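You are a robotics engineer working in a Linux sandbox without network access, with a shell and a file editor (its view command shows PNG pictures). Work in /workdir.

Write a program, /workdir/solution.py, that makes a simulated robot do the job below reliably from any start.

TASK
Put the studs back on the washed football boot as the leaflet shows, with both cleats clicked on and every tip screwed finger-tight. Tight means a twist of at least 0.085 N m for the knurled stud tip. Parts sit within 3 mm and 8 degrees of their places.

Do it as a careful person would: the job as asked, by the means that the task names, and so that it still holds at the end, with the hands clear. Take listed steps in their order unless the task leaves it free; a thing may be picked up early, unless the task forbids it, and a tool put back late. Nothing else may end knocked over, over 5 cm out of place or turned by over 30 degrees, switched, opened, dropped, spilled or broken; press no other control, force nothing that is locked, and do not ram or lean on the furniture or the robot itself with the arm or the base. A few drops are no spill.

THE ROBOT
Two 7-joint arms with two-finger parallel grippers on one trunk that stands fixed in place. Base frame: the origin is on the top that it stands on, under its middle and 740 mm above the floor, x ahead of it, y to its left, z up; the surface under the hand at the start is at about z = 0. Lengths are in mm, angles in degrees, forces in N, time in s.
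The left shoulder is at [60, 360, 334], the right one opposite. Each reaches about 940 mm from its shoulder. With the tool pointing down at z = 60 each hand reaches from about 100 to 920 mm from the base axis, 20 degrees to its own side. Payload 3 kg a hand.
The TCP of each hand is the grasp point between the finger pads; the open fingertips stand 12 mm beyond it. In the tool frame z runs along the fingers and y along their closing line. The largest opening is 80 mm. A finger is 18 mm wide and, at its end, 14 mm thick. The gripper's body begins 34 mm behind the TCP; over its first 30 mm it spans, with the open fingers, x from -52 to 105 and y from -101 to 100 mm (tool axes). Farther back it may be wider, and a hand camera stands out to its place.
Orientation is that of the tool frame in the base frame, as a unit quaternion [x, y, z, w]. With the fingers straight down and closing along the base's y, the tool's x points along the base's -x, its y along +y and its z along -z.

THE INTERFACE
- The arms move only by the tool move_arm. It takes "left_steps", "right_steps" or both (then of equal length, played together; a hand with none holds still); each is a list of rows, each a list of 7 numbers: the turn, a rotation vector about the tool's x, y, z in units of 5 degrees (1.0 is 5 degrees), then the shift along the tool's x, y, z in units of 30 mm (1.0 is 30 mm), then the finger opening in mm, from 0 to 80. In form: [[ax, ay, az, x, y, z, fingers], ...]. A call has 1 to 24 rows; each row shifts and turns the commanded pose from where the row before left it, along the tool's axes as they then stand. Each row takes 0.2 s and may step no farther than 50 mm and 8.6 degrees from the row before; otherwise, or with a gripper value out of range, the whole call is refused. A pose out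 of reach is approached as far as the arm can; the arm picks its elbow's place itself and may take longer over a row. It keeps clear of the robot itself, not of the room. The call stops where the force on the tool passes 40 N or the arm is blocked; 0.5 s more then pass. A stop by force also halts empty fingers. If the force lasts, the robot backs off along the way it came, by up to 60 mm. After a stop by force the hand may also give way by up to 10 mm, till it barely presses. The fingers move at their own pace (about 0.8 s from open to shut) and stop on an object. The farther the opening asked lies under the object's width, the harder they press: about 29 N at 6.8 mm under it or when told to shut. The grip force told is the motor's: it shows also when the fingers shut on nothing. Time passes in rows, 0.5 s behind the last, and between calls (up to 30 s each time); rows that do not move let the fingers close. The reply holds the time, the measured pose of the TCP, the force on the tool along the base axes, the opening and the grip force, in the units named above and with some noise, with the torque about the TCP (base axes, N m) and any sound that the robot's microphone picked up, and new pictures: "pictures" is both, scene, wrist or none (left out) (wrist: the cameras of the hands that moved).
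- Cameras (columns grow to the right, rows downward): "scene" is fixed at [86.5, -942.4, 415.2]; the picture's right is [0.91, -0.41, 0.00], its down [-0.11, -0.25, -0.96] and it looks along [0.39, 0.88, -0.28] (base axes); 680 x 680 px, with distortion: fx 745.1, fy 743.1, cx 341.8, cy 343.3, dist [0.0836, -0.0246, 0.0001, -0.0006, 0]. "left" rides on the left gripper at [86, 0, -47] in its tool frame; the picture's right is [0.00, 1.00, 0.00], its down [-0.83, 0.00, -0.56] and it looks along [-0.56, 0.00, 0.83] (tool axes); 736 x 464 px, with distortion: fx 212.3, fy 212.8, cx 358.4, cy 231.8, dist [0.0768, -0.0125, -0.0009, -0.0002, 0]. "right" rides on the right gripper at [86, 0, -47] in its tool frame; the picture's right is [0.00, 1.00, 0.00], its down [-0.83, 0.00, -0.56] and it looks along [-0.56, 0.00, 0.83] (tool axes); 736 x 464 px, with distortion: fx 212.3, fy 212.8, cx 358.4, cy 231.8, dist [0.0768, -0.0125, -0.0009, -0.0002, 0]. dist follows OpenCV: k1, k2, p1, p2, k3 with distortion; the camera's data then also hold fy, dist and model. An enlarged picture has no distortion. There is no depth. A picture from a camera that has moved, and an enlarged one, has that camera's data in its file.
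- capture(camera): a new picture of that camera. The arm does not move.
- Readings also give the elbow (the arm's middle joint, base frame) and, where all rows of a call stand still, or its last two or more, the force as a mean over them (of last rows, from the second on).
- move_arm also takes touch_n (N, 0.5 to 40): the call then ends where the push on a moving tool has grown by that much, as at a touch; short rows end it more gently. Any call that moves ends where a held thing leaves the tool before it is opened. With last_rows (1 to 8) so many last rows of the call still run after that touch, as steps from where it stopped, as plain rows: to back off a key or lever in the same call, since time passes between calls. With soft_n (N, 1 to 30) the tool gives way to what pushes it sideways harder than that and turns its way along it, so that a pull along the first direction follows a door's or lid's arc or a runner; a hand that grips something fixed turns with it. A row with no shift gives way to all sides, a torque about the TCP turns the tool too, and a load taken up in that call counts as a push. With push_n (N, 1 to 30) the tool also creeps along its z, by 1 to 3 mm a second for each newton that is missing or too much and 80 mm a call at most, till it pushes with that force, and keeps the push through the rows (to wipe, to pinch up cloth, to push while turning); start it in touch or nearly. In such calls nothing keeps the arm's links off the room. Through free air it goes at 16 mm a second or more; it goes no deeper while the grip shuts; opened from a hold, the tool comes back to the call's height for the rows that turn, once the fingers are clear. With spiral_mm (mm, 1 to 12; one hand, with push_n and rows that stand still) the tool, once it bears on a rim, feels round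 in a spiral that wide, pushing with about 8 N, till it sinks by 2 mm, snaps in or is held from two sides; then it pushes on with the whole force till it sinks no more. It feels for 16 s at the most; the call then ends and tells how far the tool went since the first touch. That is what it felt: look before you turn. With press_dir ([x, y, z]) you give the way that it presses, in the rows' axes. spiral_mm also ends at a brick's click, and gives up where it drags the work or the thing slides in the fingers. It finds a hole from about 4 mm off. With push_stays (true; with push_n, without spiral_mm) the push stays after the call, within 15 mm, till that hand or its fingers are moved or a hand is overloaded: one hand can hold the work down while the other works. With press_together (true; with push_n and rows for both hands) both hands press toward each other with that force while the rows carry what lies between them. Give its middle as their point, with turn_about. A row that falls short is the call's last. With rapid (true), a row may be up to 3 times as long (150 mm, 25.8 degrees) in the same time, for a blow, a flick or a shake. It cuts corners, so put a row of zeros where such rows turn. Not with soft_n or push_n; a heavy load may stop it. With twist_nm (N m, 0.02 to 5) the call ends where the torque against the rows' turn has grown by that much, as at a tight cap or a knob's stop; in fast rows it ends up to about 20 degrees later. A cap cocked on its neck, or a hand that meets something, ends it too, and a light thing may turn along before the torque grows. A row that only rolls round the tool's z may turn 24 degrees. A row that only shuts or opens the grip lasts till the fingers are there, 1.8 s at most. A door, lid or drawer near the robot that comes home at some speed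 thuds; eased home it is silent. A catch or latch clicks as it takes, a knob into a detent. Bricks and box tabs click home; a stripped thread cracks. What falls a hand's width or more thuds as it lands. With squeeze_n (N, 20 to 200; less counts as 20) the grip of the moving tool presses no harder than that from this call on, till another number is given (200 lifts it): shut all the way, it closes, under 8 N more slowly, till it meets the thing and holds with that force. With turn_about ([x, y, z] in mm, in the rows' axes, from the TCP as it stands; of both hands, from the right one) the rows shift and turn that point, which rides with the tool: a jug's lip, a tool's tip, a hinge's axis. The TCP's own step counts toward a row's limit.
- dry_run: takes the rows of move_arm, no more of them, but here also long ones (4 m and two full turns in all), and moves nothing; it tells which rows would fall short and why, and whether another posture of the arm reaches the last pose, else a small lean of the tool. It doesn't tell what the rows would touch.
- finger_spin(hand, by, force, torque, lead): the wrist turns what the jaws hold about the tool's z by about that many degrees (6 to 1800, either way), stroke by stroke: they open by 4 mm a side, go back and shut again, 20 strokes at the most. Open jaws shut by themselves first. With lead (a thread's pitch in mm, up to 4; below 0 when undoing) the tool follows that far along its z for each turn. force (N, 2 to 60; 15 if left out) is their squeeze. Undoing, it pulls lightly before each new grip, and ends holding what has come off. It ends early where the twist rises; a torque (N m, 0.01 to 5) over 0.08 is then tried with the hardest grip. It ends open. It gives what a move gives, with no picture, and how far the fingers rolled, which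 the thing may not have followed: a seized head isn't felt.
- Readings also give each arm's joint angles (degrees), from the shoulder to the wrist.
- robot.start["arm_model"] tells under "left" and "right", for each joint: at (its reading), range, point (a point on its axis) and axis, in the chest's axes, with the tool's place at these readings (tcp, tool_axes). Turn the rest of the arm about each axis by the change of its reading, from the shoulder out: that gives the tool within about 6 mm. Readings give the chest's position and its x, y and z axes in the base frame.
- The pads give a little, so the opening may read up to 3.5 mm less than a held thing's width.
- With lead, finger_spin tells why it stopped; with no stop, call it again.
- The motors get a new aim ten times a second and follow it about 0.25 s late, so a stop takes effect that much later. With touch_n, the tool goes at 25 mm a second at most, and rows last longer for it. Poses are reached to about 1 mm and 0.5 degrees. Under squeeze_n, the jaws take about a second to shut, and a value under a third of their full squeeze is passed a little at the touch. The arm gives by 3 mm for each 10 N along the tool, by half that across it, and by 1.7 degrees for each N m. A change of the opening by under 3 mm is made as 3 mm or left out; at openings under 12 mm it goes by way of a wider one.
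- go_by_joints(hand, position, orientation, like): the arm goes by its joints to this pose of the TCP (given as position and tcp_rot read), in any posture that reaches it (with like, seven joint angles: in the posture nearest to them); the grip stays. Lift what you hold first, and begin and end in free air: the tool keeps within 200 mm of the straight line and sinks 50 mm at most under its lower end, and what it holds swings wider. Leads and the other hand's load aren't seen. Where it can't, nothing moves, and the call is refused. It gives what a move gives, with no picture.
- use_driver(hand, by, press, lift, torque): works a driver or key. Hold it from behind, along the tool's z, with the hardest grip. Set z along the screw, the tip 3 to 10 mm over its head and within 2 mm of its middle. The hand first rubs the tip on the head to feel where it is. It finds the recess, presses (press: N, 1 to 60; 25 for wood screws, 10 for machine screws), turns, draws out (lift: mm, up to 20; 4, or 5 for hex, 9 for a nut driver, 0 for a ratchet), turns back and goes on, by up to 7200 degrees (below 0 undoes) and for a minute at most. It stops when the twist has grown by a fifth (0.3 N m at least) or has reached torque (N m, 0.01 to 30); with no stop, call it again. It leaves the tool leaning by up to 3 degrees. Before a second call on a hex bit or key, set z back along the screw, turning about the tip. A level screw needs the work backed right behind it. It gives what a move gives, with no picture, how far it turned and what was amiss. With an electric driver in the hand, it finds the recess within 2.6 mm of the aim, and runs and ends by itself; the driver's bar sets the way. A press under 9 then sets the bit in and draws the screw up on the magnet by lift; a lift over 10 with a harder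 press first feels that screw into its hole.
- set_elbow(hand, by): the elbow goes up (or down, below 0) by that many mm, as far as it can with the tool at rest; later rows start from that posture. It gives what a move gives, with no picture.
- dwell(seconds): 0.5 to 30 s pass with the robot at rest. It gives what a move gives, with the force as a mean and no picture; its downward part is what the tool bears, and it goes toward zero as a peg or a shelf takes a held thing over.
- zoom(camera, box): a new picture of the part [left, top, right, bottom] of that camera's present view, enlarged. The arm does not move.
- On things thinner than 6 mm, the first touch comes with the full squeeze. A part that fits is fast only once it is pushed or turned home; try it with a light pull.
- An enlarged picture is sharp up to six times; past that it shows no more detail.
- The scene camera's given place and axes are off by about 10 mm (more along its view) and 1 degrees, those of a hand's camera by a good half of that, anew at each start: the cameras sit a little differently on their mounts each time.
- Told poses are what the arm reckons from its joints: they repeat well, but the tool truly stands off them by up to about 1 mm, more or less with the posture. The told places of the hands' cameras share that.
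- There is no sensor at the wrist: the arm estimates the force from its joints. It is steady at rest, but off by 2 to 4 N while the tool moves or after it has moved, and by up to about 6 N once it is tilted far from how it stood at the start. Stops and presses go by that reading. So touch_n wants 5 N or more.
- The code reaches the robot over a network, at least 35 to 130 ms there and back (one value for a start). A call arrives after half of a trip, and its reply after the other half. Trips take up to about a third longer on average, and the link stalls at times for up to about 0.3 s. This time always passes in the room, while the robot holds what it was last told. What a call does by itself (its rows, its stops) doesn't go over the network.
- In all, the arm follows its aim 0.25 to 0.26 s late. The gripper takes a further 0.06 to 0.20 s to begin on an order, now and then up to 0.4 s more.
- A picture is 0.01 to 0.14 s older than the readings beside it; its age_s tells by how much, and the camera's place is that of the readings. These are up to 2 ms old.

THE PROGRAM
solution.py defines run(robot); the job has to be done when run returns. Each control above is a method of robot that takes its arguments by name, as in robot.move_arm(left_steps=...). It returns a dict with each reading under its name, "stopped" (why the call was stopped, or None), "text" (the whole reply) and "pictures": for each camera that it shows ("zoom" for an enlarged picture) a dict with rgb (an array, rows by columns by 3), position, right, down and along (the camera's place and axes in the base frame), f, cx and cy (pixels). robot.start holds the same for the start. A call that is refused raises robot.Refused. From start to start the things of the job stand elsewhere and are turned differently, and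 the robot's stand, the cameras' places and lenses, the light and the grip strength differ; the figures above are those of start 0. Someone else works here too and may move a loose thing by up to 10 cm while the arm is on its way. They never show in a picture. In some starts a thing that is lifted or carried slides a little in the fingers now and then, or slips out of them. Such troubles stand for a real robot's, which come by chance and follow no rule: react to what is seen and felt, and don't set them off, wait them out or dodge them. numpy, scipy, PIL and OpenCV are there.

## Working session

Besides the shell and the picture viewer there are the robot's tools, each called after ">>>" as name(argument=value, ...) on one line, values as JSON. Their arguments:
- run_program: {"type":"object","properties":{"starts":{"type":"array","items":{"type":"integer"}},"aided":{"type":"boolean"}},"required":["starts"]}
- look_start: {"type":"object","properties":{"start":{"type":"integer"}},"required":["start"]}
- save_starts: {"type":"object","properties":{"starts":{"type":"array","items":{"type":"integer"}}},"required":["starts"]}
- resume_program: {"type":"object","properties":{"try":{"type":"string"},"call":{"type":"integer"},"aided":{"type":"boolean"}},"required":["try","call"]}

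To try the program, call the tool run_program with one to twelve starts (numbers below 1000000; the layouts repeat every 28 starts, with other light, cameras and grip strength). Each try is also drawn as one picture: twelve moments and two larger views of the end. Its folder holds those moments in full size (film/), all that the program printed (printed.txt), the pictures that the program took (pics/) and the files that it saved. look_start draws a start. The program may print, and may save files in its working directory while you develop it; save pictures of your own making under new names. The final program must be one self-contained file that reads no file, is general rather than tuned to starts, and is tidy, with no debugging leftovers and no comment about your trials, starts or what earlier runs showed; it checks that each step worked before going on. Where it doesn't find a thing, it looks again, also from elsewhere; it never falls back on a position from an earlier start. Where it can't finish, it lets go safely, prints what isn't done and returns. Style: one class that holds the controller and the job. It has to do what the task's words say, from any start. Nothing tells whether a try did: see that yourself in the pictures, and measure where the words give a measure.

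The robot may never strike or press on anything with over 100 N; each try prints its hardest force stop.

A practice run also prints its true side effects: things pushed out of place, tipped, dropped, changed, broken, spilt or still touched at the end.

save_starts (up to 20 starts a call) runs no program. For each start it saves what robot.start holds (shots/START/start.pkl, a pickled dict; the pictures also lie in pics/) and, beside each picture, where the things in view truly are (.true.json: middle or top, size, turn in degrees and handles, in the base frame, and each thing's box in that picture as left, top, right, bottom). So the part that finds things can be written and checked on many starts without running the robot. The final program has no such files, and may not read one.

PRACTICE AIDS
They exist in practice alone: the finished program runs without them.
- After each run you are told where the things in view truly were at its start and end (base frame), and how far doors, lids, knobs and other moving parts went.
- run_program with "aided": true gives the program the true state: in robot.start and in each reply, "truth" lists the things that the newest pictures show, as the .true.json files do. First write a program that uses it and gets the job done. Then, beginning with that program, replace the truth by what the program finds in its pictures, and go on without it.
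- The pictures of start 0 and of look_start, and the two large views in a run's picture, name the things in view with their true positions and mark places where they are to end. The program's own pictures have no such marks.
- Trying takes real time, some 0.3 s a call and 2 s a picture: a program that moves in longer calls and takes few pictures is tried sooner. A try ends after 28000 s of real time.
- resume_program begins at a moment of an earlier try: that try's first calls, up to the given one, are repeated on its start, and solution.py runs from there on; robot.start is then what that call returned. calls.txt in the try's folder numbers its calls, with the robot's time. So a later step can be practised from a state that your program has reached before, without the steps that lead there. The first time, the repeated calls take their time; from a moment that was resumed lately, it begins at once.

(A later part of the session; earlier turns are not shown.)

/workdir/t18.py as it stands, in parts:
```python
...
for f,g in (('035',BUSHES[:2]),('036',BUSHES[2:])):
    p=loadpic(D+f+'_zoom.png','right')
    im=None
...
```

>>> run_program(starts=[224,226,228,230,232,234,236,238,240,242,244,246])

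```text
start 224: the program ran to its end; ended at 1837 s after 999 calls; force stops 0; side effects: none; picture: runs/056_start224/film.png
truly, at the start (base frame, mm): orange stud collar middle [228.0, 296.0, 21.0], turned -89.0 degrees; orange stud collar middle [229.0, 246.0, 21.0], turned -89.0 degrees; white stud collar middle [230.0, 197.0, 20.0], turned -89.0 degrees; white stud collar middle [231.0, 147.0, 20.0], turned -89.0 degrees; white stud collar middle [278.0, 298.0, 20.0], turned -89.0 degrees; white stud collar middle [279.0, 248.0, 20.0], turned -89.0 degrees; blue cleat middle [423.0, 10.0, 7.0], turned -38.0 degrees; blue cleat middle [212.0, 94.0, 7.0], turned 157.0 degrees; knurled stud tip middle [442.0, -40.0, 8.0], turned 111.0 degrees; knurled stud tip middle [209.0, -88.0, 8.0], turned 74.0 degrees; knurled stud tip middle [293.0, -284.0, 8.0], turned -156.0 degrees; knurled stud tip middle [364.0, 63.0, 8.0], turned -22.0 degrees; knurled stud tip middle [230.0, -172.0, 8.0], turned 124.0 degrees; knurled stud tip middle [250.0, -392.0, 8.0], turned 78.0 degrees; football boot middle [290.0, -50.0, 96.0], turned -90.0 degrees; boot leaflet middle [644.0, -278.0, 133.0], turned -85.0 degrees
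truly, at the end (base frame, mm): orange stud collar middle [273.0, 41.0, 149.0], turned -144.0 degrees; orange stud collar middle [315.0, 40.0, 149.0], turned -158.0 degrees; white stud collar middle [318.0, -56.0, 147.0], turned 152.0 degrees; white stud collar middle [317.0, -101.0, 146.0], turned 96.0 degrees; white stud collar middle [260.0, -99.0, 147.0], turned -45.0 degrees; white stud collar middle [263.0, -54.0, 147.0], turned -71.0 degrees; blue cleat middle [290.0, -78.0, 150.0], turned 48.0 degrees; blue cleat middle [284.0, -140.0, 150.0], turned 149.0 degrees; knurled stud tip middle [273.0, 41.0, 156.0], turned -4.0 degrees; knurled stud tip middle [318.0, -57.0, 153.0], turned -163.0 degrees; knurled stud tip middle [318.0, -102.0, 152.0], turned -57.0 degrees; knurled stud tip middle [260.0, -99.0, 152.0], turned -106.0 degrees; knurled stud tip middle [262.0, -54.0, 153.0], turned 173.0 degrees; knurled stud tip middle [315.0, 40.0, 156.0], turned -118.0 degrees
Trying again: the fingers met something beside the tip
All studs are on the boot.

start 226: the program ran to its end; ended at 1855 s after 1002 calls; force stops 0; side effects: none; picture: runs/056_start226/film.png
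truly, at the start (base frame, mm): orange stud collar middle [355.0, 288.0, 21.0], turned -110.0 degrees; orange stud collar middle [338.0, 240.0, 21.0], turned -110.0 degrees; white stud collar middle [321.0, 193.0, 20.0], turned -110.0 degrees; white stud collar middle [304.0, 146.0, 20.0], turned -110.0 degrees; white stud collar middle [402.0, 271.0, 20.0], turned -110.0 degrees; white stud collar middle [385.0, 224.0, 20.0], turned -110.0 degrees; blue cleat middle [236.0, 282.0, 7.0], turned -141.0 degrees; blue cleat middle [201.0, -29.0, 7.0], turned 14.0 degrees; knurled stud tip middle [378.0, -12.0, 8.0], turned -50.0 degrees; knurled stud tip middle [315.0, -468.0, 8.0], turned -54.0 degrees; knurled stud tip middle [385.0, -225.0, 8.0], turned 161.0 degrees; knurled stud tip middle [203.0, -172.0, 8.0], turned -131.0 degrees; knurled stud tip middle [376.0, -254.0, 8.0], turned -84.0 degrees; knurled stud tip middle [434.0, -143.0, 8.0], turned -84.0 degrees; football boot middle [290.0, -100.0, 96.0], turned -90.0 degrees; boot leaflet middle [513.0, -442.0, 133.0], turned -89.0 degrees
truly, at the end (base frame, mm): orange stud collar middle [316.0, -11.0, 149.0], turned 138.0 degrees; orange stud collar middle [274.0, -9.0, 149.0], turned -136.0 degrees; white stud collar middle [263.0, -105.0, 147.0], turned 128.0 degrees; white stud collar middle [319.0, -107.0, 147.0], turned 20.0 degrees; white stud collar middle [319.0, -152.0, 146.0], turned 89.0 degrees; white stud collar middle [261.0, -149.0, 147.0], turned -125.0 degrees; blue cleat middle [291.0, -128.0, 150.0], turned 54.0 degrees; blue cleat middle [286.0, -191.0, 150.0], turned 172.0 degrees; knurled stud tip middle [319.0, -152.0, 152.0], turned -164.0 degrees; knurled stud tip middle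 [263.0, -105.0, 153.0], turned 28.0 degrees; knurled stud tip middle [319.0, -107.0, 153.0], turned 1.0 degrees; knurled stud tip middle [261.0, -150.0, 152.0], turned 46.0 degrees; knurled stud tip middle [274.0, -9.0, 156.0], turned -58.0 degrees; knurled stud tip middle [316.0, -11.0, 156.0], turned 151.0 degrees
Trying again: the tip slipped out of the fingers
All studs are on the boot.

start 228: the program ran to its end; ended at 1790 s after 970 calls; force stops 0; side effects: none; picture: runs/056_start228/film.png
truly, at the start (base frame, mm): orange stud collar middle [344.0, 413.0, 21.0], turned -101.0 degrees; orange stud collar middle [335.0, 364.0, 21.0], turned -101.0 degrees; white stud collar middle [325.0, 315.0, 20.0], turned -101.0 degrees; white stud collar middle [316.0, 266.0, 20.0], turned -101.0 degrees; white stud collar middle [393.0, 404.0, 20.0], turned -101.0 degrees; white stud collar middle [384.0, 355.0, 20.0], turned -101.0 degrees; blue cleat middle [384.0, 145.0, 7.0], turned 138.0 degrees; blue cleat middle [357.0, -36.0, 7.0], turned -2.0 degrees; knurled stud tip middle [403.0, -317.0, 8.0], turned -173.0 degrees; knurled stud tip middle [410.0, 26.0, 8.0], turned -4.0 degrees; knurled stud tip middle [210.0, -208.0, 8.0], turned 131.0 degrees; knurled stud tip middle [360.0, -300.0, 8.0], turned -62.0 degrees; knurled stud tip middle [426.0, -167.0, 8.0], turned 43.0 degrees; football boot middle [290.0, 50.0, 96.0], turned -90.0 degrees; boot leaflet middle [595.0, -166.0, 133.0], turned -94.0 degrees; peg board middle [354.0, 335.0, 10.0], turned -101.0 degrees
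truly, at the end (base frame, mm): orange stud collar middle [309.0, 139.0, 149.0], turned -70.0 degrees; orange stud collar middle [267.0, 138.0, 149.0], turned 146.0 degrees; white stud collar middle [262.0, 42.0, 147.0], turned 153.0 degrees; white stud collar middle [317.0, 43.0, 147.0], turned 67.0 degrees; white stud collar middle [319.0, -3.0, 146.0], turned 24.0 degrees; white stud collar middle [261.0, -3.0, 146.0], turned -114.0 degrees; blue cleat middle [288.0, -43.0, 150.0], turned -144.0 degrees; blue cleat middle [290.0, 19.0, 150.0], turned -12.0 degrees; knurled stud tip middle [266.0, 137.0, 156.0], turned -98.0 degrees; knurled stud tip middle [319.0, -3.0, 152.0], turned 99.0 degrees; knurled stud tip middle [261.0, 41.0, 153.0], turned -42.0 degrees; knurled stud tip middle [308.0, 138.0, 156.0], turned 52.0 degrees; knurled stud tip middle [261.0, -4.0, 152.0], turned 69.0 degrees; knurled stud tip middle [317.0, 42.0, 152.0], turned -94.0 degrees
All studs are on the boot.

start 230: the program ran to its end; ended at 1908 s after 1067 calls; force stops 0; side effects: none; picture: runs/056_start230/film.png
truly, at the start (base frame, mm): orange stud collar middle [358.0, 67.0, 21.0], turned -89.0 degrees; orange stud collar middle [358.0, 17.0, 21.0], turned -89.0 degrees; white stud collar middle [359.0, -33.0, 20.0], turned -89.0 degrees; white stud collar middle [359.0, -83.0, 20.0], turned -89.0 degrees; white stud collar middle [408.0, 68.0, 20.0], turned -89.0 degrees; white stud collar middle [408.0, 18.0, 20.0], turned -89.0 degrees; blue cleat middle [148.0, 161.0, 7.0], turned 15.0 degrees; knurled stud tip middle [184.0, -468.0, 8.0], turned 136.0 degrees; knurled stud tip middle [345.0, -579.0, 8.0], turned 52.0 degrees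; knurled stud tip middle [329.0, -241.0, 8.0], turned 33.0 degrees; knurled stud tip middle [359.0, -443.0, 8.0], turned -141.0 degrees; knurled stud tip middle [306.0, -557.0, 8.0], turned 85.0 degrees; knurled stud tip middle [328.0, -176.0, 8.0], turned -109.0 degrees; boot leaflet middle [557.0, -475.0, 133.0], turned -79.0 degrees; football boot middle [240.0, -200.0, 96.0], turned -90.0 degrees; drilled block middle [270.0, -450.0, 9.0], turned -90.0 degrees
truly, at the end (base frame, mm): orange stud collar middle [265.0, -110.0, 149.0], turned -173.0 degrees; orange stud collar middle [223.0, -108.0, 149.0], turned -174.0 degrees; white stud collar middle [212.0, -204.0, 147.0], turned -110.0 degrees; white stud collar middle [268.0, -206.0, 147.0], turned 76.0 degrees; white stud collar middle [268.0, -251.0, 147.0], turned -36.0 degrees; white stud collar middle [210.0, -249.0, 147.0], turned -88.0 degrees; blue cleat middle [234.0, -290.0, 150.0], turned 109.0 degrees; blue cleat middle [240.0, -227.0, 150.0], turned -88.0 degrees; knurled stud tip middle [212.0, -204.0, 153.0], turned -18.0 degrees; knurled stud tip middle [223.0, -108.0, 156.0], turned -125.0 degrees; knurled stud tip middle [210.0, -249.0, 152.0], turned 80.0 degrees; knurled stud tip middle [268.0, -206.0, 153.0], turned -115.0 degrees; knurled stud tip middle [265.0, -110.0, 156.0], turned 149.0 degrees; knurled stud tip middle [268.0, -251.0, 152.0], turned 67.0 degrees
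All studs are on the boot.

start 232: the program ran to its end; ended at 2347 s after 1207 calls; force stops 1, the hardest at 40 N; side effects: none; picture: runs/056_start232/film.png
truly, at the start (base frame, mm): orange stud collar middle [389.0, 305.0, 21.0], turned -89.0 degrees; orange stud collar middle [390.0, 255.0, 21.0], turned -89.0 degrees; white stud collar middle [390.0, 205.0, 20.0], turned -89.0 degrees; white stud collar middle [391.0, 155.0, 20.0], turned -89.0 degrees; white stud collar middle [439.0, 305.0, 20.0], turned -89.0 degrees; white stud collar middle [440.0, 255.0, 20.0], turned -89.0 degrees; blue cleat middle [473.0, 186.0, 7.0], turned 103.0 degrees; blue cleat middle [314.0, 150.0, 7.0], turned 174.0 degrees; knurled stud tip middle [382.0, -354.0, 8.0], turned -169.0 degrees; knurled stud tip middle [216.0, 20.0, 8.0], turned -157.0 degrees; knurled stud tip middle [421.0, -144.0, 8.0], turned -58.0 degrees; knurled stud tip middle [189.0, -134.0, 7.0], turned -83.0 degrees; knurled stud tip middle [418.0, -189.0, 8.0], turned -148.0 degrees; knurled stud tip middle [392.0, -82.0, 8.0], turned 123.0 degrees; boot leaflet middle [637.0, -238.0, 133.0], turned -90.0 degrees; football boot middle [290.0, 0.0, 96.0], turned -90.0 degrees
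truly, at the end (base frame, mm): orange stud collar middle [316.0, 89.0, 149.0], turned 75.0 degrees; orange stud collar middle [275.0, 91.0, 149.0], turned -179.0 degrees; white stud collar middle [320.0, -7.0, 147.0], turned 88.0 degrees; white stud collar middle [264.0, -5.0, 147.0], turned -160.0 degrees; white stud collar middle [319.0, -52.0, 146.0], turned -16.0 degrees; white stud collar middle [262.0, -50.0, 146.0], turned -96.0 degrees; blue cleat middle [286.0, -91.0, 150.0], turned -54.0 degrees; blue cleat middle [291.0, -29.0, 150.0], turned -14.0 degrees; knurled stud tip middle [274.0, 90.0, 156.0], turned 24.0 degrees; knurled stud tip middle [262.0, -50.0, 152.0], turned -103.0 degrees; knurled stud tip middle [264.0, -5.0, 153.0], turned -31.0 degrees; knurled stud tip middle [319.0, -52.0, 152.0], turned -96.0 degrees; knurled stud tip middle [316.0, 89.0, 156.0], turned 145.0 degrees; knurled stud tip middle [320.0, -7.0, 153.0], turned 155.0 degrees
Trying again: the cleat slipped out of the fingers
Trying again: the left wrist was stopped in its turn
Trying again: the orange collar does not show on its bush
All studs are on the boot.

start 234: the program ran to its end; ended at 6036 s after 3641 calls; force stops 1, the hardest at 41 N; side effects: none; picture: runs/056_start234/film.png
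truly, at the start (base frame, mm): orange stud collar middle [295.0, 537.0, 21.0], turned -90.0 degrees; orange stud collar middle [295.0, 487.0, 21.0], turned -90.0 degrees; white stud collar middle [296.0, 437.0, 20.0], turned -90.0 degrees; white stud collar middle [296.0, 387.0, 20.0], turned -90.0 degrees; white stud collar middle [345.0, 537.0, 20.0], turned -90.0 degrees; white stud collar middle [345.0, 487.0, 20.0], turned -90.0 degrees; blue cleat middle [411.0, 335.0, 7.0], turned -131.0 degrees; blue cleat middle [251.0, 513.0, 7.0], turned -58.0 degrees; knurled stud tip middle [369.0, 76.0, 8.0], turned -46.0 degrees; knurled stud tip middle [231.0, 213.0, 8.0], turned -11.0 degrees; knurled stud tip middle [264.0, -243.0, 8.0], turned -3.0 degrees; knurled stud tip middle [239.0, -128.0, 8.0], turned -88.0 degrees; knurled stud tip middle [315.0, -4.0, 8.0], turned 90.0 degrees; knurled stud tip middle [219.0, 84.0, 8.0], turned -89.0 degrees; boot leaflet middle [528.0, -95.0, 133.0], turned -86.0 degrees; football boot middle [290.0, 150.0, 96.0], turned -90.0 degrees
truly, at the end (base frame, mm): orange stud collar middle [310.0, 240.0, 149.0], turned 147.0 degrees; orange stud collar middle [269.0, 239.0, 149.0], turned -101.0 degrees; white stud collar middle [261.0, 98.0, 146.0], turned -60.0 degrees; white stud collar middle [262.0, 144.0, 147.0], turned -178.0 degrees; white stud collar middle [317.0, 144.0, 147.0], turned 66.0 degrees; white stud collar middle [319.0, 98.0, 146.0], turned 118.0 degrees; blue cleat middle [289.0, 121.0, 150.0], turned -71.0 degrees; blue cleat middle [286.0, 58.0, 150.0], turned 22.0 degrees; knurled stud tip middle [-5.0, 220.0, 7.0], turned -166.0 degrees; knurled stud tip middle [269.0, 239.0, 156.0], turned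 -33.0 degrees; knurled stud tip middle [311.0, 239.0, 156.0], turned -123.0 degrees; knurled stud tip middle [318.0, 143.0, 153.0], turned 119.0 degrees; knurled stud tip middle [262.0, 143.0, 153.0], turned -116.0 degrees; knurled stud tip middle [260.0, 98.0, 152.0], turned 114.0 degrees
Trying again: the tip does not stand in its bush
Trying again: no tip is to be found within reach
Trying again: no tip is to be found within reach
Trying again: no tip is to be found within reach
Trying again: no tip is to be found within reach
Trying again: no tip is to be found within reach
Trying again: no tip is to be found within reach
Trying again: no tip is to be found within reach
Giving up: no tip is to be found within reach
Not fitted: tip

start 236: the program ran to its end; ended at 1696 s after 956 calls; force stops 0; side effects: none; picture: runs/056_start236/film.png
truly, at the start (base frame, mm): orange stud collar middle [377.0, 448.0, 21.0], turned -113.0 degrees; orange stud collar middle [358.0, 402.0, 21.0], turned -113.0 degrees; white stud collar middle [339.0, 356.0, 20.0], turned -113.0 degrees; white stud collar middle [320.0, 309.0, 20.0], turned -113.0 degrees; white stud collar middle [423.0, 429.0, 20.0], turned -113.0 degrees; white stud collar middle [404.0, 383.0, 20.0], turned -113.0 degrees; blue cleat middle [376.0, 210.0, 7.0], turned 13.0 degrees; blue cleat middle [277.0, -35.0, 7.0], turned -73.0 degrees; knurled stud tip middle [331.0, 222.0, 8.0], turned -128.0 degrees; knurled stud tip middle [210.0, -60.0, 8.0], turned -60.0 degrees; knurled stud tip middle [346.0, -5.0, 8.0], turned -90.0 degrees; knurled stud tip middle [162.0, -246.0, 8.0], turned -97.0 degrees; knurled stud tip middle [361.0, 127.0, 8.0], turned -163.0 degrees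; knurled stud tip middle [226.0, -290.0, 8.0], turned 158.0 degrees; boot leaflet middle [587.0, -119.0, 133.0], turned -93.0 degrees; football boot middle [240.0, 100.0, 96.0], turned -90.0 degrees
truly, at the end (base frame, mm): orange stud collar middle [223.0, 189.0, 149.0], turned -130.0 degrees; orange stud collar middle [265.0, 188.0, 149.0], turned -179.0 degrees; white stud collar middle [214.0, 94.0, 147.0], turned -178.0 degrees; white stud collar middle [268.0, 92.0, 147.0], turned 89.0 degrees; white stud collar middle [269.0, 47.0, 146.0], turned -22.0 degrees; white stud collar middle [211.0, 48.0, 146.0], turned -120.0 degrees; blue cleat middle [240.0, 70.0, 150.0], turned 102.0 degrees; blue cleat middle [235.0, 8.0, 150.0], turned 94.0 degrees; knurled stud tip middle [268.0, 47.0, 152.0], turned -98.0 degrees; knurled stud tip middle [210.0, 48.0, 152.0], turned 40.0 degrees; knurled stud tip middle [223.0, 189.0, 156.0], turned 25.0 degrees; knurled stud tip middle [269.0, 92.0, 153.0], turned -164.0 degrees; knurled stud tip middle [265.0, 188.0, 157.0], turned 0.0 degrees; knurled stud tip middle [213.0, 93.0, 153.0], turned -10.0 degrees
All studs are on the boot.

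start 238: the program ran to its end; ended at 2129 s after 992 calls; force stops 0; side effects: none; picture: runs/056_start238/film.png
truly, at the start (base frame, mm): orange stud collar middle [381.0, 212.0, 21.0], turned -130.0 degrees; orange stud collar middle [349.0, 174.0, 21.0], turned -130.0 degrees; white stud collar middle [317.0, 135.0, 20.0], turned -130.0 degrees; white stud collar middle [285.0, 97.0, 20.0], turned -130.0 degrees; white stud collar middle [420.0, 180.0, 20.0], turned -130.0 degrees; white stud collar middle [388.0, 142.0, 20.0], turned -130.0 degrees; blue cleat middle [210.0, -98.0, 7.0], turned -94.0 degrees; blue cleat middle [236.0, -239.0, 7.0], turned -20.0 degrees; knurled stud tip middle [335.0, -522.0, 8.0], turned -105.0 degrees; knurled stud tip middle [259.0, -77.0, 18.0], turned -143.0 degrees; knurled stud tip middle [400.0, -261.0, 8.0], turned 6.0 degrees; knurled stud tip middle [375.0, -158.0, 8.0], turned -97.0 degrees; knurled stud tip middle [300.0, -496.0, 8.0], turned 85.0 degrees; knurled stud tip middle [272.0, -530.0, 8.0], turned 158.0 degrees; boot leaflet middle [566.0, -318.0, 133.0], turned -89.0 degrees; football boot middle [290.0, -150.0, 96.0], turned -90.0 degrees
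truly, at the end (base frame, mm): orange stud collar middle [306.0, -58.0, 149.0], turned -174.0 degrees; orange stud collar middle [264.0, -59.0, 149.0], turned 104.0 degrees; white stud collar middle [260.0, -155.0, 147.0], turned 110.0 degrees; white stud collar middle [315.0, -153.0, 147.0], turned -39.0 degrees; white stud collar middle [318.0, -199.0, 146.0], turned -37.0 degrees; white stud collar middle [260.0, -200.0, 147.0], turned -158.0 degrees; blue cleat middle [287.0, -239.0, 150.0], turned -156.0 degrees; blue cleat middle [289.0, -177.0, 150.0], turned -132.0 degrees; knurled stud tip middle [316.0, -153.0, 153.0], turned 125.0 degrees; knurled stud tip middle [264.0, -59.0, 156.0], turned -141.0 degrees; knurled stud tip middle [260.0, -155.0, 153.0], turned 120.0 degrees; knurled stud tip middle [306.0, -58.0, 156.0], turned 126.0 degrees; knurled stud tip middle [318.0, -198.0, 152.0], turned -176.0 degrees; knurled stud tip middle [260.0, -200.0, 152.0], turned -166.0 degrees
All studs are on the boot.

start 240: the program ran to its end; ended at 1877 s after 1046 calls; force stops 0; side effects: none; picture: runs/056_start240/film.png
truly, at the start (base frame, mm): orange stud collar middle [419.0, 330.0, 21.0], turned -98.0 degrees; orange stud collar middle [412.0, 280.0, 21.0], turned -98.0 degrees; white stud collar middle [405.0, 231.0, 20.0], turned -98.0 degrees; white stud collar middle [398.0, 181.0, 20.0], turned -98.0 degrees; white stud collar middle [468.0, 323.0, 20.0], turned -98.0 degrees; white stud collar middle [461.0, 273.0, 20.0], turned -98.0 degrees; blue cleat middle [216.0, 110.0, 7.0], turned 79.0 degrees; blue cleat middle [219.0, 156.0, 7.0], turned 37.0 degrees; knurled stud tip middle [346.0, -112.0, 8.0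], turned -158.0 degrees; knurled stud tip middle [237.0, -245.0, 8.0], turned -72.0 degrees; knurled stud tip middle [398.0, -186.0, 8.0], turned -5.0 degrees; knurled stud tip middle [379.0, -264.0, 8.0], turned -90.0 degrees; knurled stud tip middle [237.0, -277.0, 8.0], turned 1.0 degrees; knurled stud tip middle [396.0, -155.0, 8.0], turned 36.0 degrees; boot leaflet middle [624.0, -182.0, 133.0], turned -86.0 degrees; peg board middle [433.0, 252.0, 10.0], turned -98.0 degrees
truly, at the end (base frame, mm): orange stud collar middle [272.0, 142.0, 149.0], turned 77.0 degrees; orange stud collar middle [314.0, 141.0, 149.0], turned 66.0 degrees; white stud collar middle [318.0, 45.0, 147.0], turned 91.0 degrees; white stud collar middle [263.0, 47.0, 147.0], turned -109.0 degrees; white stud collar middle [260.0, 2.0, 147.0], turned -112.0 degrees; white stud collar middle [318.0, 0.0, 147.0], turned -45.0 degrees; blue cleat middle [285.0, -39.0, 150.0], turned -132.0 degrees; blue cleat middle [290.0, 24.0, 150.0], turned 173.0 degrees; knurled stud tip middle [260.0, 2.0, 152.0], turned 39.0 degrees; knurled stud tip middle [314.0, 142.0, 156.0], turned 147.0 degrees; knurled stud tip middle [318.0, 0.0, 152.0], turned 147.0 degrees; knurled stud tip middle [318.0, 45.0, 153.0], turned 114.0 degrees; knurled stud tip middle [272.0, 143.0, 156.0], turned -172.0 degrees; knurled stud tip middle [262.0, 47.0, 153.0], turned 145.0 degrees
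Trying again: the white collar has shifted in the fingers
All studs are on the boot.

start 242: the program ran to its end; ended at 5541 s after 3120 calls; force stops 0; side effects: none; picture: runs/056_start242/film.png
truly, at the start (base frame, mm): orange stud collar middle [214.0, 276.0, 21.0], turned -121.0 degrees; orange stud collar middle [188.0, 233.0, 21.0], turned -121.0 degrees; white stud collar middle [162.0, 190.0, 20.0], turned -121.0 degrees; white stud collar middle [136.0, 148.0, 20.0], turned -121.0 degrees; white stud collar middle [257.0, 249.0, 20.0], turned -121.0 degrees; white stud collar middle [230.0, 207.0, 20.0], turned -121.0 degrees; blue cleat middle [437.0, 224.0, 7.0], turned -111.0 degrees; blue cleat middle [444.0, 82.0, 7.0], turned -44.0 degrees; knurled stud tip middle [414.0, -301.0, 8.0], turned 33.0 degrees; knurled stud tip middle [352.0, -197.0, 8.0], turned 24.0 degrees; knurled stud tip middle [186.0, -174.0, 8.0], turned 99.0 degrees; knurled stud tip middle [402.0, -95.0, 8.0], turned 142.0 degrees; knurled stud tip middle [276.0, -220.0, 8.0], turned 80.0 degrees; boot leaflet middle [581.0, -274.0, 133.0], turned -82.0 degrees
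truly, at the end (base frame, mm): orange stud collar middle [313.0, 37.0, 149.0], turned 145.0 degrees; orange stud collar middle [272.0, 38.0, 149.0], turned -152.0 degrees; white stud collar middle [261.0, -102.0, 146.0], turned -10.0 degrees; white stud collar middle [317.0, -104.0, 146.0], turned 109.0 degrees; white stud collar middle [318.0, -58.0, 147.0], turned 116.0 degrees; white stud collar middle [263.0, -57.0, 147.0], turned -117.0 degrees; blue cleat middle [285.0, -143.0, 150.0], turned -78.0 degrees; blue cleat middle [290.0, -80.0, 150.0], turned 41.0 degrees; knurled stud tip middle [262.0, -57.0, 153.0], turned -176.0 degrees; knurled stud tip middle [484.0, -95.0, 10.0], turned 128.0 degrees; knurled stud tip middle [314.0, 37.0, 156.0], turned -29.0 degrees; knurled stud tip middle [272.0, 39.0, 156.0], turned -171.0 degrees; knurled stud tip middle [318.0, -59.0, 153.0], turned -35.0 degrees; knurled stud tip middle [260.0, -102.0, 152.0], turned -114.0 degrees
Trying again: the fingers missed the tip
Trying again: the tip slipped out of the fingers
Trying again: the tip slipped out of the fingers
Trying again: no tip is to be found within reach
Trying again: no tip is to be found within reach
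Trying again: no tip is to be found within reach
Trying again: no tip is to be found within reach
Trying again: no tip is to be found within reach
Trying again: no tip is to be found within reach
Trying again: no tip is to be found within reach
Giving up: no tip is to be found within reach
Not fitted: tip

start 244: the program ran to its end; ended at 2232 s after 1163 calls; force stops 0; side effects: none; picture: runs/056_start244/film.png
truly, at the start (base frame, mm): orange stud collar middle [235.0, 319.0, 21.0], turned -92.0 degrees; orange stud collar middle [233.0, 269.0, 21.0], turned -92.0 degrees; white stud collar middle [231.0, 219.0, 20.0], turned -92.0 degrees; white stud collar middle [229.0, 169.0, 20.0], turned -92.0 degrees; white stud collar middle [285.0, 317.0, 20.0], turned -92.0 degrees; white stud collar middle [283.0, 267.0, 20.0], turned -92.0 degrees; blue cleat middle [418.0, 4.0, 7.0], turned 131.0 degrees; blue cleat middle [222.0, 369.0, 7.0], turned -62.0 degrees; knurled stud tip middle [196.0, -160.0, 8.0], turned 149.0 degrees; knurled stud tip middle [411.0, -225.0, 7.0], turned 4.0 degrees; knurled stud tip middle [415.0, -177.0, 8.0], turned 159.0 degrees; knurled stud tip middle [423.0, 79.0, 8.0], turned 177.0 degrees; knurled stud tip middle [330.0, -326.0, 9.0], turned -103.0 degrees; knurled stud tip middle [255.0, -364.0, 8.0], turned -144.0 degrees; boot leaflet middle [637.0, -238.0, 133.0], turned -89.0 degrees
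truly, at the end (base frame, mm): orange stud collar middle [316.0, 91.0, 149.0], turned -63.0 degrees; orange stud collar middle [275.0, 93.0, 149.0], turned -150.0 degrees; white stud collar middle [262.0, -47.0, 147.0], turned -33.0 degrees; white stud collar middle [320.0, -4.0, 147.0], turned 37.0 degrees; white stud collar middle [320.0, -49.0, 147.0], turned 74.0 degrees; white stud collar middle [264.0, -2.0, 147.0], turned -76.0 degrees; blue cleat middle [291.0, -26.0, 150.0], turned 152.0 degrees; blue cleat middle [285.0, -88.0, 150.0], turned 0.0 degrees; knurled stud tip middle [264.0, -2.0, 153.0], turned 172.0 degrees; knurled stud tip middle [261.0, -47.0, 152.0], turned 111.0 degrees; knurled stud tip middle [275.0, 93.0, 156.0], turned 141.0 degrees; knurled stud tip middle [317.0, 92.0, 156.0], turned 72.0 degrees; knurled stud tip middle [319.0, -50.0, 152.0], turned 123.0 degrees; knurled stud tip middle [320.0, -5.0, 153.0], turned 132.0 degrees
Trying again: the orange collar does not show on its bush
All studs are on the boot.

start 246: the program ran to its end; ended at 1674 s after 930 calls; force stops 0; side effects: none; picture: runs/056_start246/film.png
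truly, at the start (base frame, mm): orange stud collar middle [301.0, 327.0, 21.0], turned -80.0 degrees; orange stud collar middle [309.0, 278.0, 21.0], turned -80.0 degrees; white stud collar middle [318.0, 229.0, 20.0], turned -80.0 degrees; white stud collar middle [326.0, 179.0, 20.0], turned -80.0 degrees; white stud collar middle [351.0, 336.0, 20.0], turned -80.0 degrees; white stud collar middle [359.0, 286.0, 20.0], turned -80.0 degrees; blue cleat middle [209.0, 170.0, 7.0], turned -80.0 degrees; blue cleat middle [411.0, 120.0, 7.0], turned 103.0 degrees; knurled stud tip middle [238.0, -298.0, 8.0], turned 95.0 degrees; knurled stud tip middle [327.0, -390.0, 8.0], turned -17.0 degrees; knurled stud tip middle [399.0, -50.0, 8.0], turned 78.0 degrees; knurled stud tip middle [404.0, -309.0, 8.0], turned -24.0 degrees; knurled stud tip middle [416.0, -92.0, 8.0], turned 118.0 degrees; knurled stud tip middle [263.0, -184.0, 8.0], turned 10.0 degrees; boot leaflet middle [629.0, -248.0, 133.0], turned -99.0 degrees
truly, at the end (base frame, mm): orange stud collar middle [316.0, 39.0, 149.0], turned -179.0 degrees; orange stud collar middle [274.0, 40.0, 149.0], turned -110.0 degrees; white stud collar middle [264.0, -56.0, 147.0], turned -174.0 degrees; white stud collar middle [319.0, -58.0, 147.0], turned 114.0 degrees; white stud collar middle [319.0, -102.0, 146.0], turned 79.0 degrees; white stud collar middle [261.0, -101.0, 146.0], turned 51.0 degrees; blue cleat middle [286.0, -141.0, 150.0], turned -45.0 degrees; blue cleat middle [291.0, -79.0, 150.0], turned 179.0 degrees; knurled stud tip middle [320.0, -57.0, 153.0], turned 140.0 degrees; knurled stud tip middle [316.0, 39.0, 156.0], turned 86.0 degrees; knurled stud tip middle [319.0, -102.0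, 152.0], turned -22.0 degrees; knurled stud tip middle [264.0, -55.0, 153.0], turned -38.0 degrees; knurled stud tip middle [261.0, -100.0, 152.0], turned 143.0 degrees; knurled stud tip middle [274.0, 40.0, 156.0], turned 141.0 degrees
Trying again: the tip has shifted in the fingers
Trying again: the tip has shifted in the fingers
All studs are on the boot.
```

```bash
cd /workdir; cat mont2.py; ls runs/056_start234 runs/056_start242; ls runs/056_start234/pics | wc -l; grep -n finger_spin runs/056_start234/calls.txt | cut -d: -f2 | tr '\n' ';'; echo; ls runs/056_start234/pics | sort -n | awk -F_ '$1>450 && $1<1150' | tr '\n' ' '; echo; grep -n finger_spin runs/056_start242/calls.txt | cut -d: -f2| tr '\n' ';'; echo; ls runs/056_start242/pics | sort -n | awk -F_ '$1>90 && $1<1400' | sed 's/_zoom.png//' | tr '\n' ' '
```

```text
import sys, cv2, numpy as np, glob
out, run, cols = sys.argv[1:4]; cols=int(cols); ims=[]
W=1400//cols; H=int(W*461/736)
for n in sys.argv[4:]:
    f=glob.glob(f'runs/{run}/pics/{int(n):03d}_*.png')[0]
    im=cv2.resize(cv2.imread(f),(W,H),interpolation=cv2.INTER_AREA); cv2.putText(im,n,(5,18),0,0.6,(0,255,255),1); ims.append(im)
while len(ims)%cols: ims.append(ims[0]*0)
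cv2.imwrite(out,np.vstack([np.hstack(ims[i:i+cols]) for i in range(0,len(ims),cols)]))
runs/056_start234:
calls.txt
film
film.png
pics
printed.txt
solution.py

runs/056_start242:
calls.txt
film
film.png
pics
printed.txt
solution.py
2154
587 1054.2 s finger_spin;588 1081.5 s finger_spin;681 1237.1 s finger_spin;682 1263.8 s finger_spin;978 1744.4 s finger_spin;979 1806.4 s finger_spin;1045 1914.8 s finger_spin;1046 1940.4 s finger_spin;1150 2118.0 s finger_spin;1151 2144.0 s finger_spin;
451_zoom.json 451_zoom.png 467_zoom.json 467_zoom.png 468_zoom.json 468_zoom.png 488_zoom.json 488_zoom.png 504_zoom.json 504_zoom.png 505_zoom.json 505_zoom.png 506_zoom.json 506_zoom.png 538_zoom.json 538_zoom.png 547_zoom.json 547_zoom.png 548_zoom.json 548_zoom.png 549_zoom.json 549_zoom.png 550_zoom.json 550_zoom.png 556_zoom.json 556_zoom.png 563_zoom.json 563_zoom.png 573_zoom.json 573_zoom.png 589_zoom.json 589_zoom.png 604_zoom.json 604_zoom.png 605_zoom.json 605_zoom.png 606_zoom.json 606_zoom.png 653_zoom.json 653_zoom.png 664_zoom.json 664_zoom.png 681_zoom.json 681_zoom.png 699_zoom.json 699_zoom.png 700_zoom.json 700_zoom.png 701_zoom.json 701_zoom.png 749_zoom.json 749_zoom.png 766_zoom.json 766_zoom.png 767_zoom.json 767_zoom.png 787_zoom.json 787_zoom.png 802_zoom.json 802_zoom.png 803_zoom.json 803_zoom.png 824_zoom.json 824_zoom.png 834_zoom.json 834_zoom.png 854_zoom.json 854_zoom.png 871_zoom.json 871_zoom.png 872_zoom.json 872_zoom.png 892_zoom.json 892_zoom.png 902_zoom.json 902_zoom.png 922_zoom.json 922_zoom.png 937_zoom.json 937_zoom.png 938_zoom.json 938_zoom.png 962_zoom.json 962_zoom.png 972_zoom.json 972_zoom.png 990_zoom.json 990_zoom.png 1006_zoom.json 1006_zoom.png 1007_zoom.json 1007_zoom.png 1008_zoom.json 1008_zoom.png 1056_zoom.json 1056_zoom.png 1072_zoom.json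 1072_zoom.png 1073_zoom.json 1073_zoom.png 1074_zoom.json 1074_zoom.png 1125_zoom.json 1125_zoom.png 1135_zoom.json 1135_zoom.png 
414 773.0 s finger_spin;415 797.5 s finger_spin;557 1085.6 s finger_spin;558 1111.3 s finger_spin;788 1453.3 s finger_spin;789 1479.0 s finger_spin;876 1635.0 s finger_spin;877 1660.2 s finger_spin;987 1871.8 s finger_spin;988 1897.0 s finger_spin;
091_zoom.json 091 092_zoom.json 092 093_zoom.json 093 098_zoom.json 098 106_zoom.json 106 113_zoom.json 113 120_zoom.json 120 127_zoom.json 127 134_zoom.json 134 141_zoom.json 141 146_zoom.json 146 153_zoom.json 153 160_zoom.json 160 173_zoom.json 173 197_zoom.json 197 208_zoom.json 208 231_zoom.json 231 235_zoom.json 235 236_zoom.json 236 237_zoom.json 237 238_zoom.json 238 245_zoom.json 245 253_zoom.json 253 268_zoom.json 268 269_zoom.json 269 294_zoom.json 294 310_zoom.json 310 311_zoom.json 311 339_zoom.json 339 353_zoom.json 353 354_zoom.json 354 373_zoom.json 373 388_zoom.json 388 389_zoom.json 389 409_zoom.json 409 423_zoom.json 423 424_zoom.json 424 425_zoom.json 425 473_zoom.json 473 488_zoom.json 488 489_zoom.json 489 490_zoom.json 490 491_zoom.json 491 494_zoom.json 494 500_zoom.json 500 506_zoom.json 506 516_zoom.json 516 524_zoom.json 524 525_zoom.json 525 526_zoom.json 526 527_zoom.json 527 535_zoom.json 535 545_zoom.json 545 560_zoom.json 560 575_zoom.json 575 576_zoom.json 576 577_zoom.json 577 621_zoom.json 621 635_zoom.json 635 636_zoom.json 636 656_zoom.json 656 670_zoom.json 670 671_zoom.json 671 690_zoom.json 690 706_zoom.json 706 707_zoom.json 707 727_zoom.json 727 742_zoom.json 742 743_zoom.json 743 764_zoom.json 764 775_zoom.json 775 790_zoom.json 790 806_zoom.json 806 807_zoom.json 807 808_zoom.json 808 858_zoom.json 858 868_zoom.json 868 884_zoom.json 884 899_zoom.json 899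 900_zoom.json 900 901_zoom.json 901 948_zoom.json 948 959_zoom.json 959 976_zoom.json 976 986_zoom.json 986 1003_zoom.json 1003 1017_zoom.json 1017 1018_zoom.json 1018 1019_zoom.json 1019 1059_zoom.json 1059 1060_zoom.json 1060 1061_zoom.json 1061 1062_zoom.json 1062 1065_zoom.json 1065 1066_zoom.json 1066 1067_zoom.json 1067 1068_zoom.json 1068 1074_zoom.json 1074 1075_zoom.json 1075 1076_zoom.json 1076 1077_zoom.json 1077 1080_zoom.json 1080 1081_zoom.json 1081 1082_zoom.json 1082 1083_zoom.json 1083 1089_zoom.json 1089 1094_zoom.json 1094 1100_zoom.json 1100 1105_zoom.json 1105 1109_zoom.json 1109 1114_zoom.json 1114 1117_zoom.json 1117 1123_zoom.json 1123 1126_zoom.json 1126 1129_zoom.json 1129 1135_zoom.json 1135 1138_zoom.json 1138 1143_zoom.json 1143 1149_zoom.json 1149 1152_zoom.json 1152 1155_zoom.json 1155 1161_zoom.json 1161 1164_zoom.json 1164 1167_zoom.json 1167 1173_zoom.json 1173 1174_zoom.json 1174 1175_zoom.json 1175 1176_zoom.json 1176 1183_zoom.json 1183 1184_zoom.json 1184 1185_zoom.json 1185 1186_zoom.json 1186 1191_zoom.json 1191 1192_zoom.json 1192 1193_zoom.json 1193 1194_zoom.json 1194 1199_zoom.json 1199 1200_zoom.json 1200 1201_zoom.json 1201 1202_zoom.json 1202 1206_zoom.json 1206 1209_zoom.json 1209 1213_zoom.json 1213 1217_zoom.json 1217 1218_zoom.json 1218 1219_zoom.json 1219 1220_zoom.json 1220 1224_zoom.json 1224 1225_zoom.json 1225 1226_zoom.json 1226 1227_zoom.json 1227 1230_zoom.json 1230 1231_zoom.json 1231 1232_zoom.json 1232 1233_zoom.json 1233 1239_zoom.json 1239 1240_zoom.json 1240 1241_zoom.json 1241 1242_zoom.json 1242 1248_zoom.json 1248 1255_zoom.json 1255 1259_zoom.json 1259 1272_zoom.json 1272 1273_zoom.json 1273 1274_zoom.json 1274 1275_zoom.json 1275 1278_zoom.json 1278 1279_zoom.json 1279 1280_zoom.json 1280 1281_zoom.json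 1281 1284_zoom.json 1284 1285_zoom.json 1285 1286_zoom.json 1286 1287_zoom.json 1287 1293_zoom.json 1293 1294_zoom.json 1294 1295_zoom.json 1295 1296_zoom.json 1296 1299_zoom.json 1299 1300_zoom.json 1300 1301_zoom.json 1301 1302_zoom.json 1302 1308_zoom.json 1308 1314_zoom.json 1314 1320_zoom.json 1320 1324_zoom.json 1324 1328_zoom.json 1328 1332_zoom.json 1332 1338_zoom.json 1338 1341_zoom.json 1341 1344_zoom.json 1344 1350_zoom.json 1350 1353_zoom.json 1353 1358_zoom.json 1358 1364_zoom.json 1364 1367_zoom.json 1367 1370_zoom.json 1370 1376_zoom.json 1376 1379_zoom.json 1379 1382_zoom.json 1382 1388_zoom.json 1388 1389_zoom.json 1389 1390_zoom.json 1390 1391_zoom.json 1391 1397_zoom.json 1397 1398_zoom.json 1398 1399_zoom.json 1399 
```

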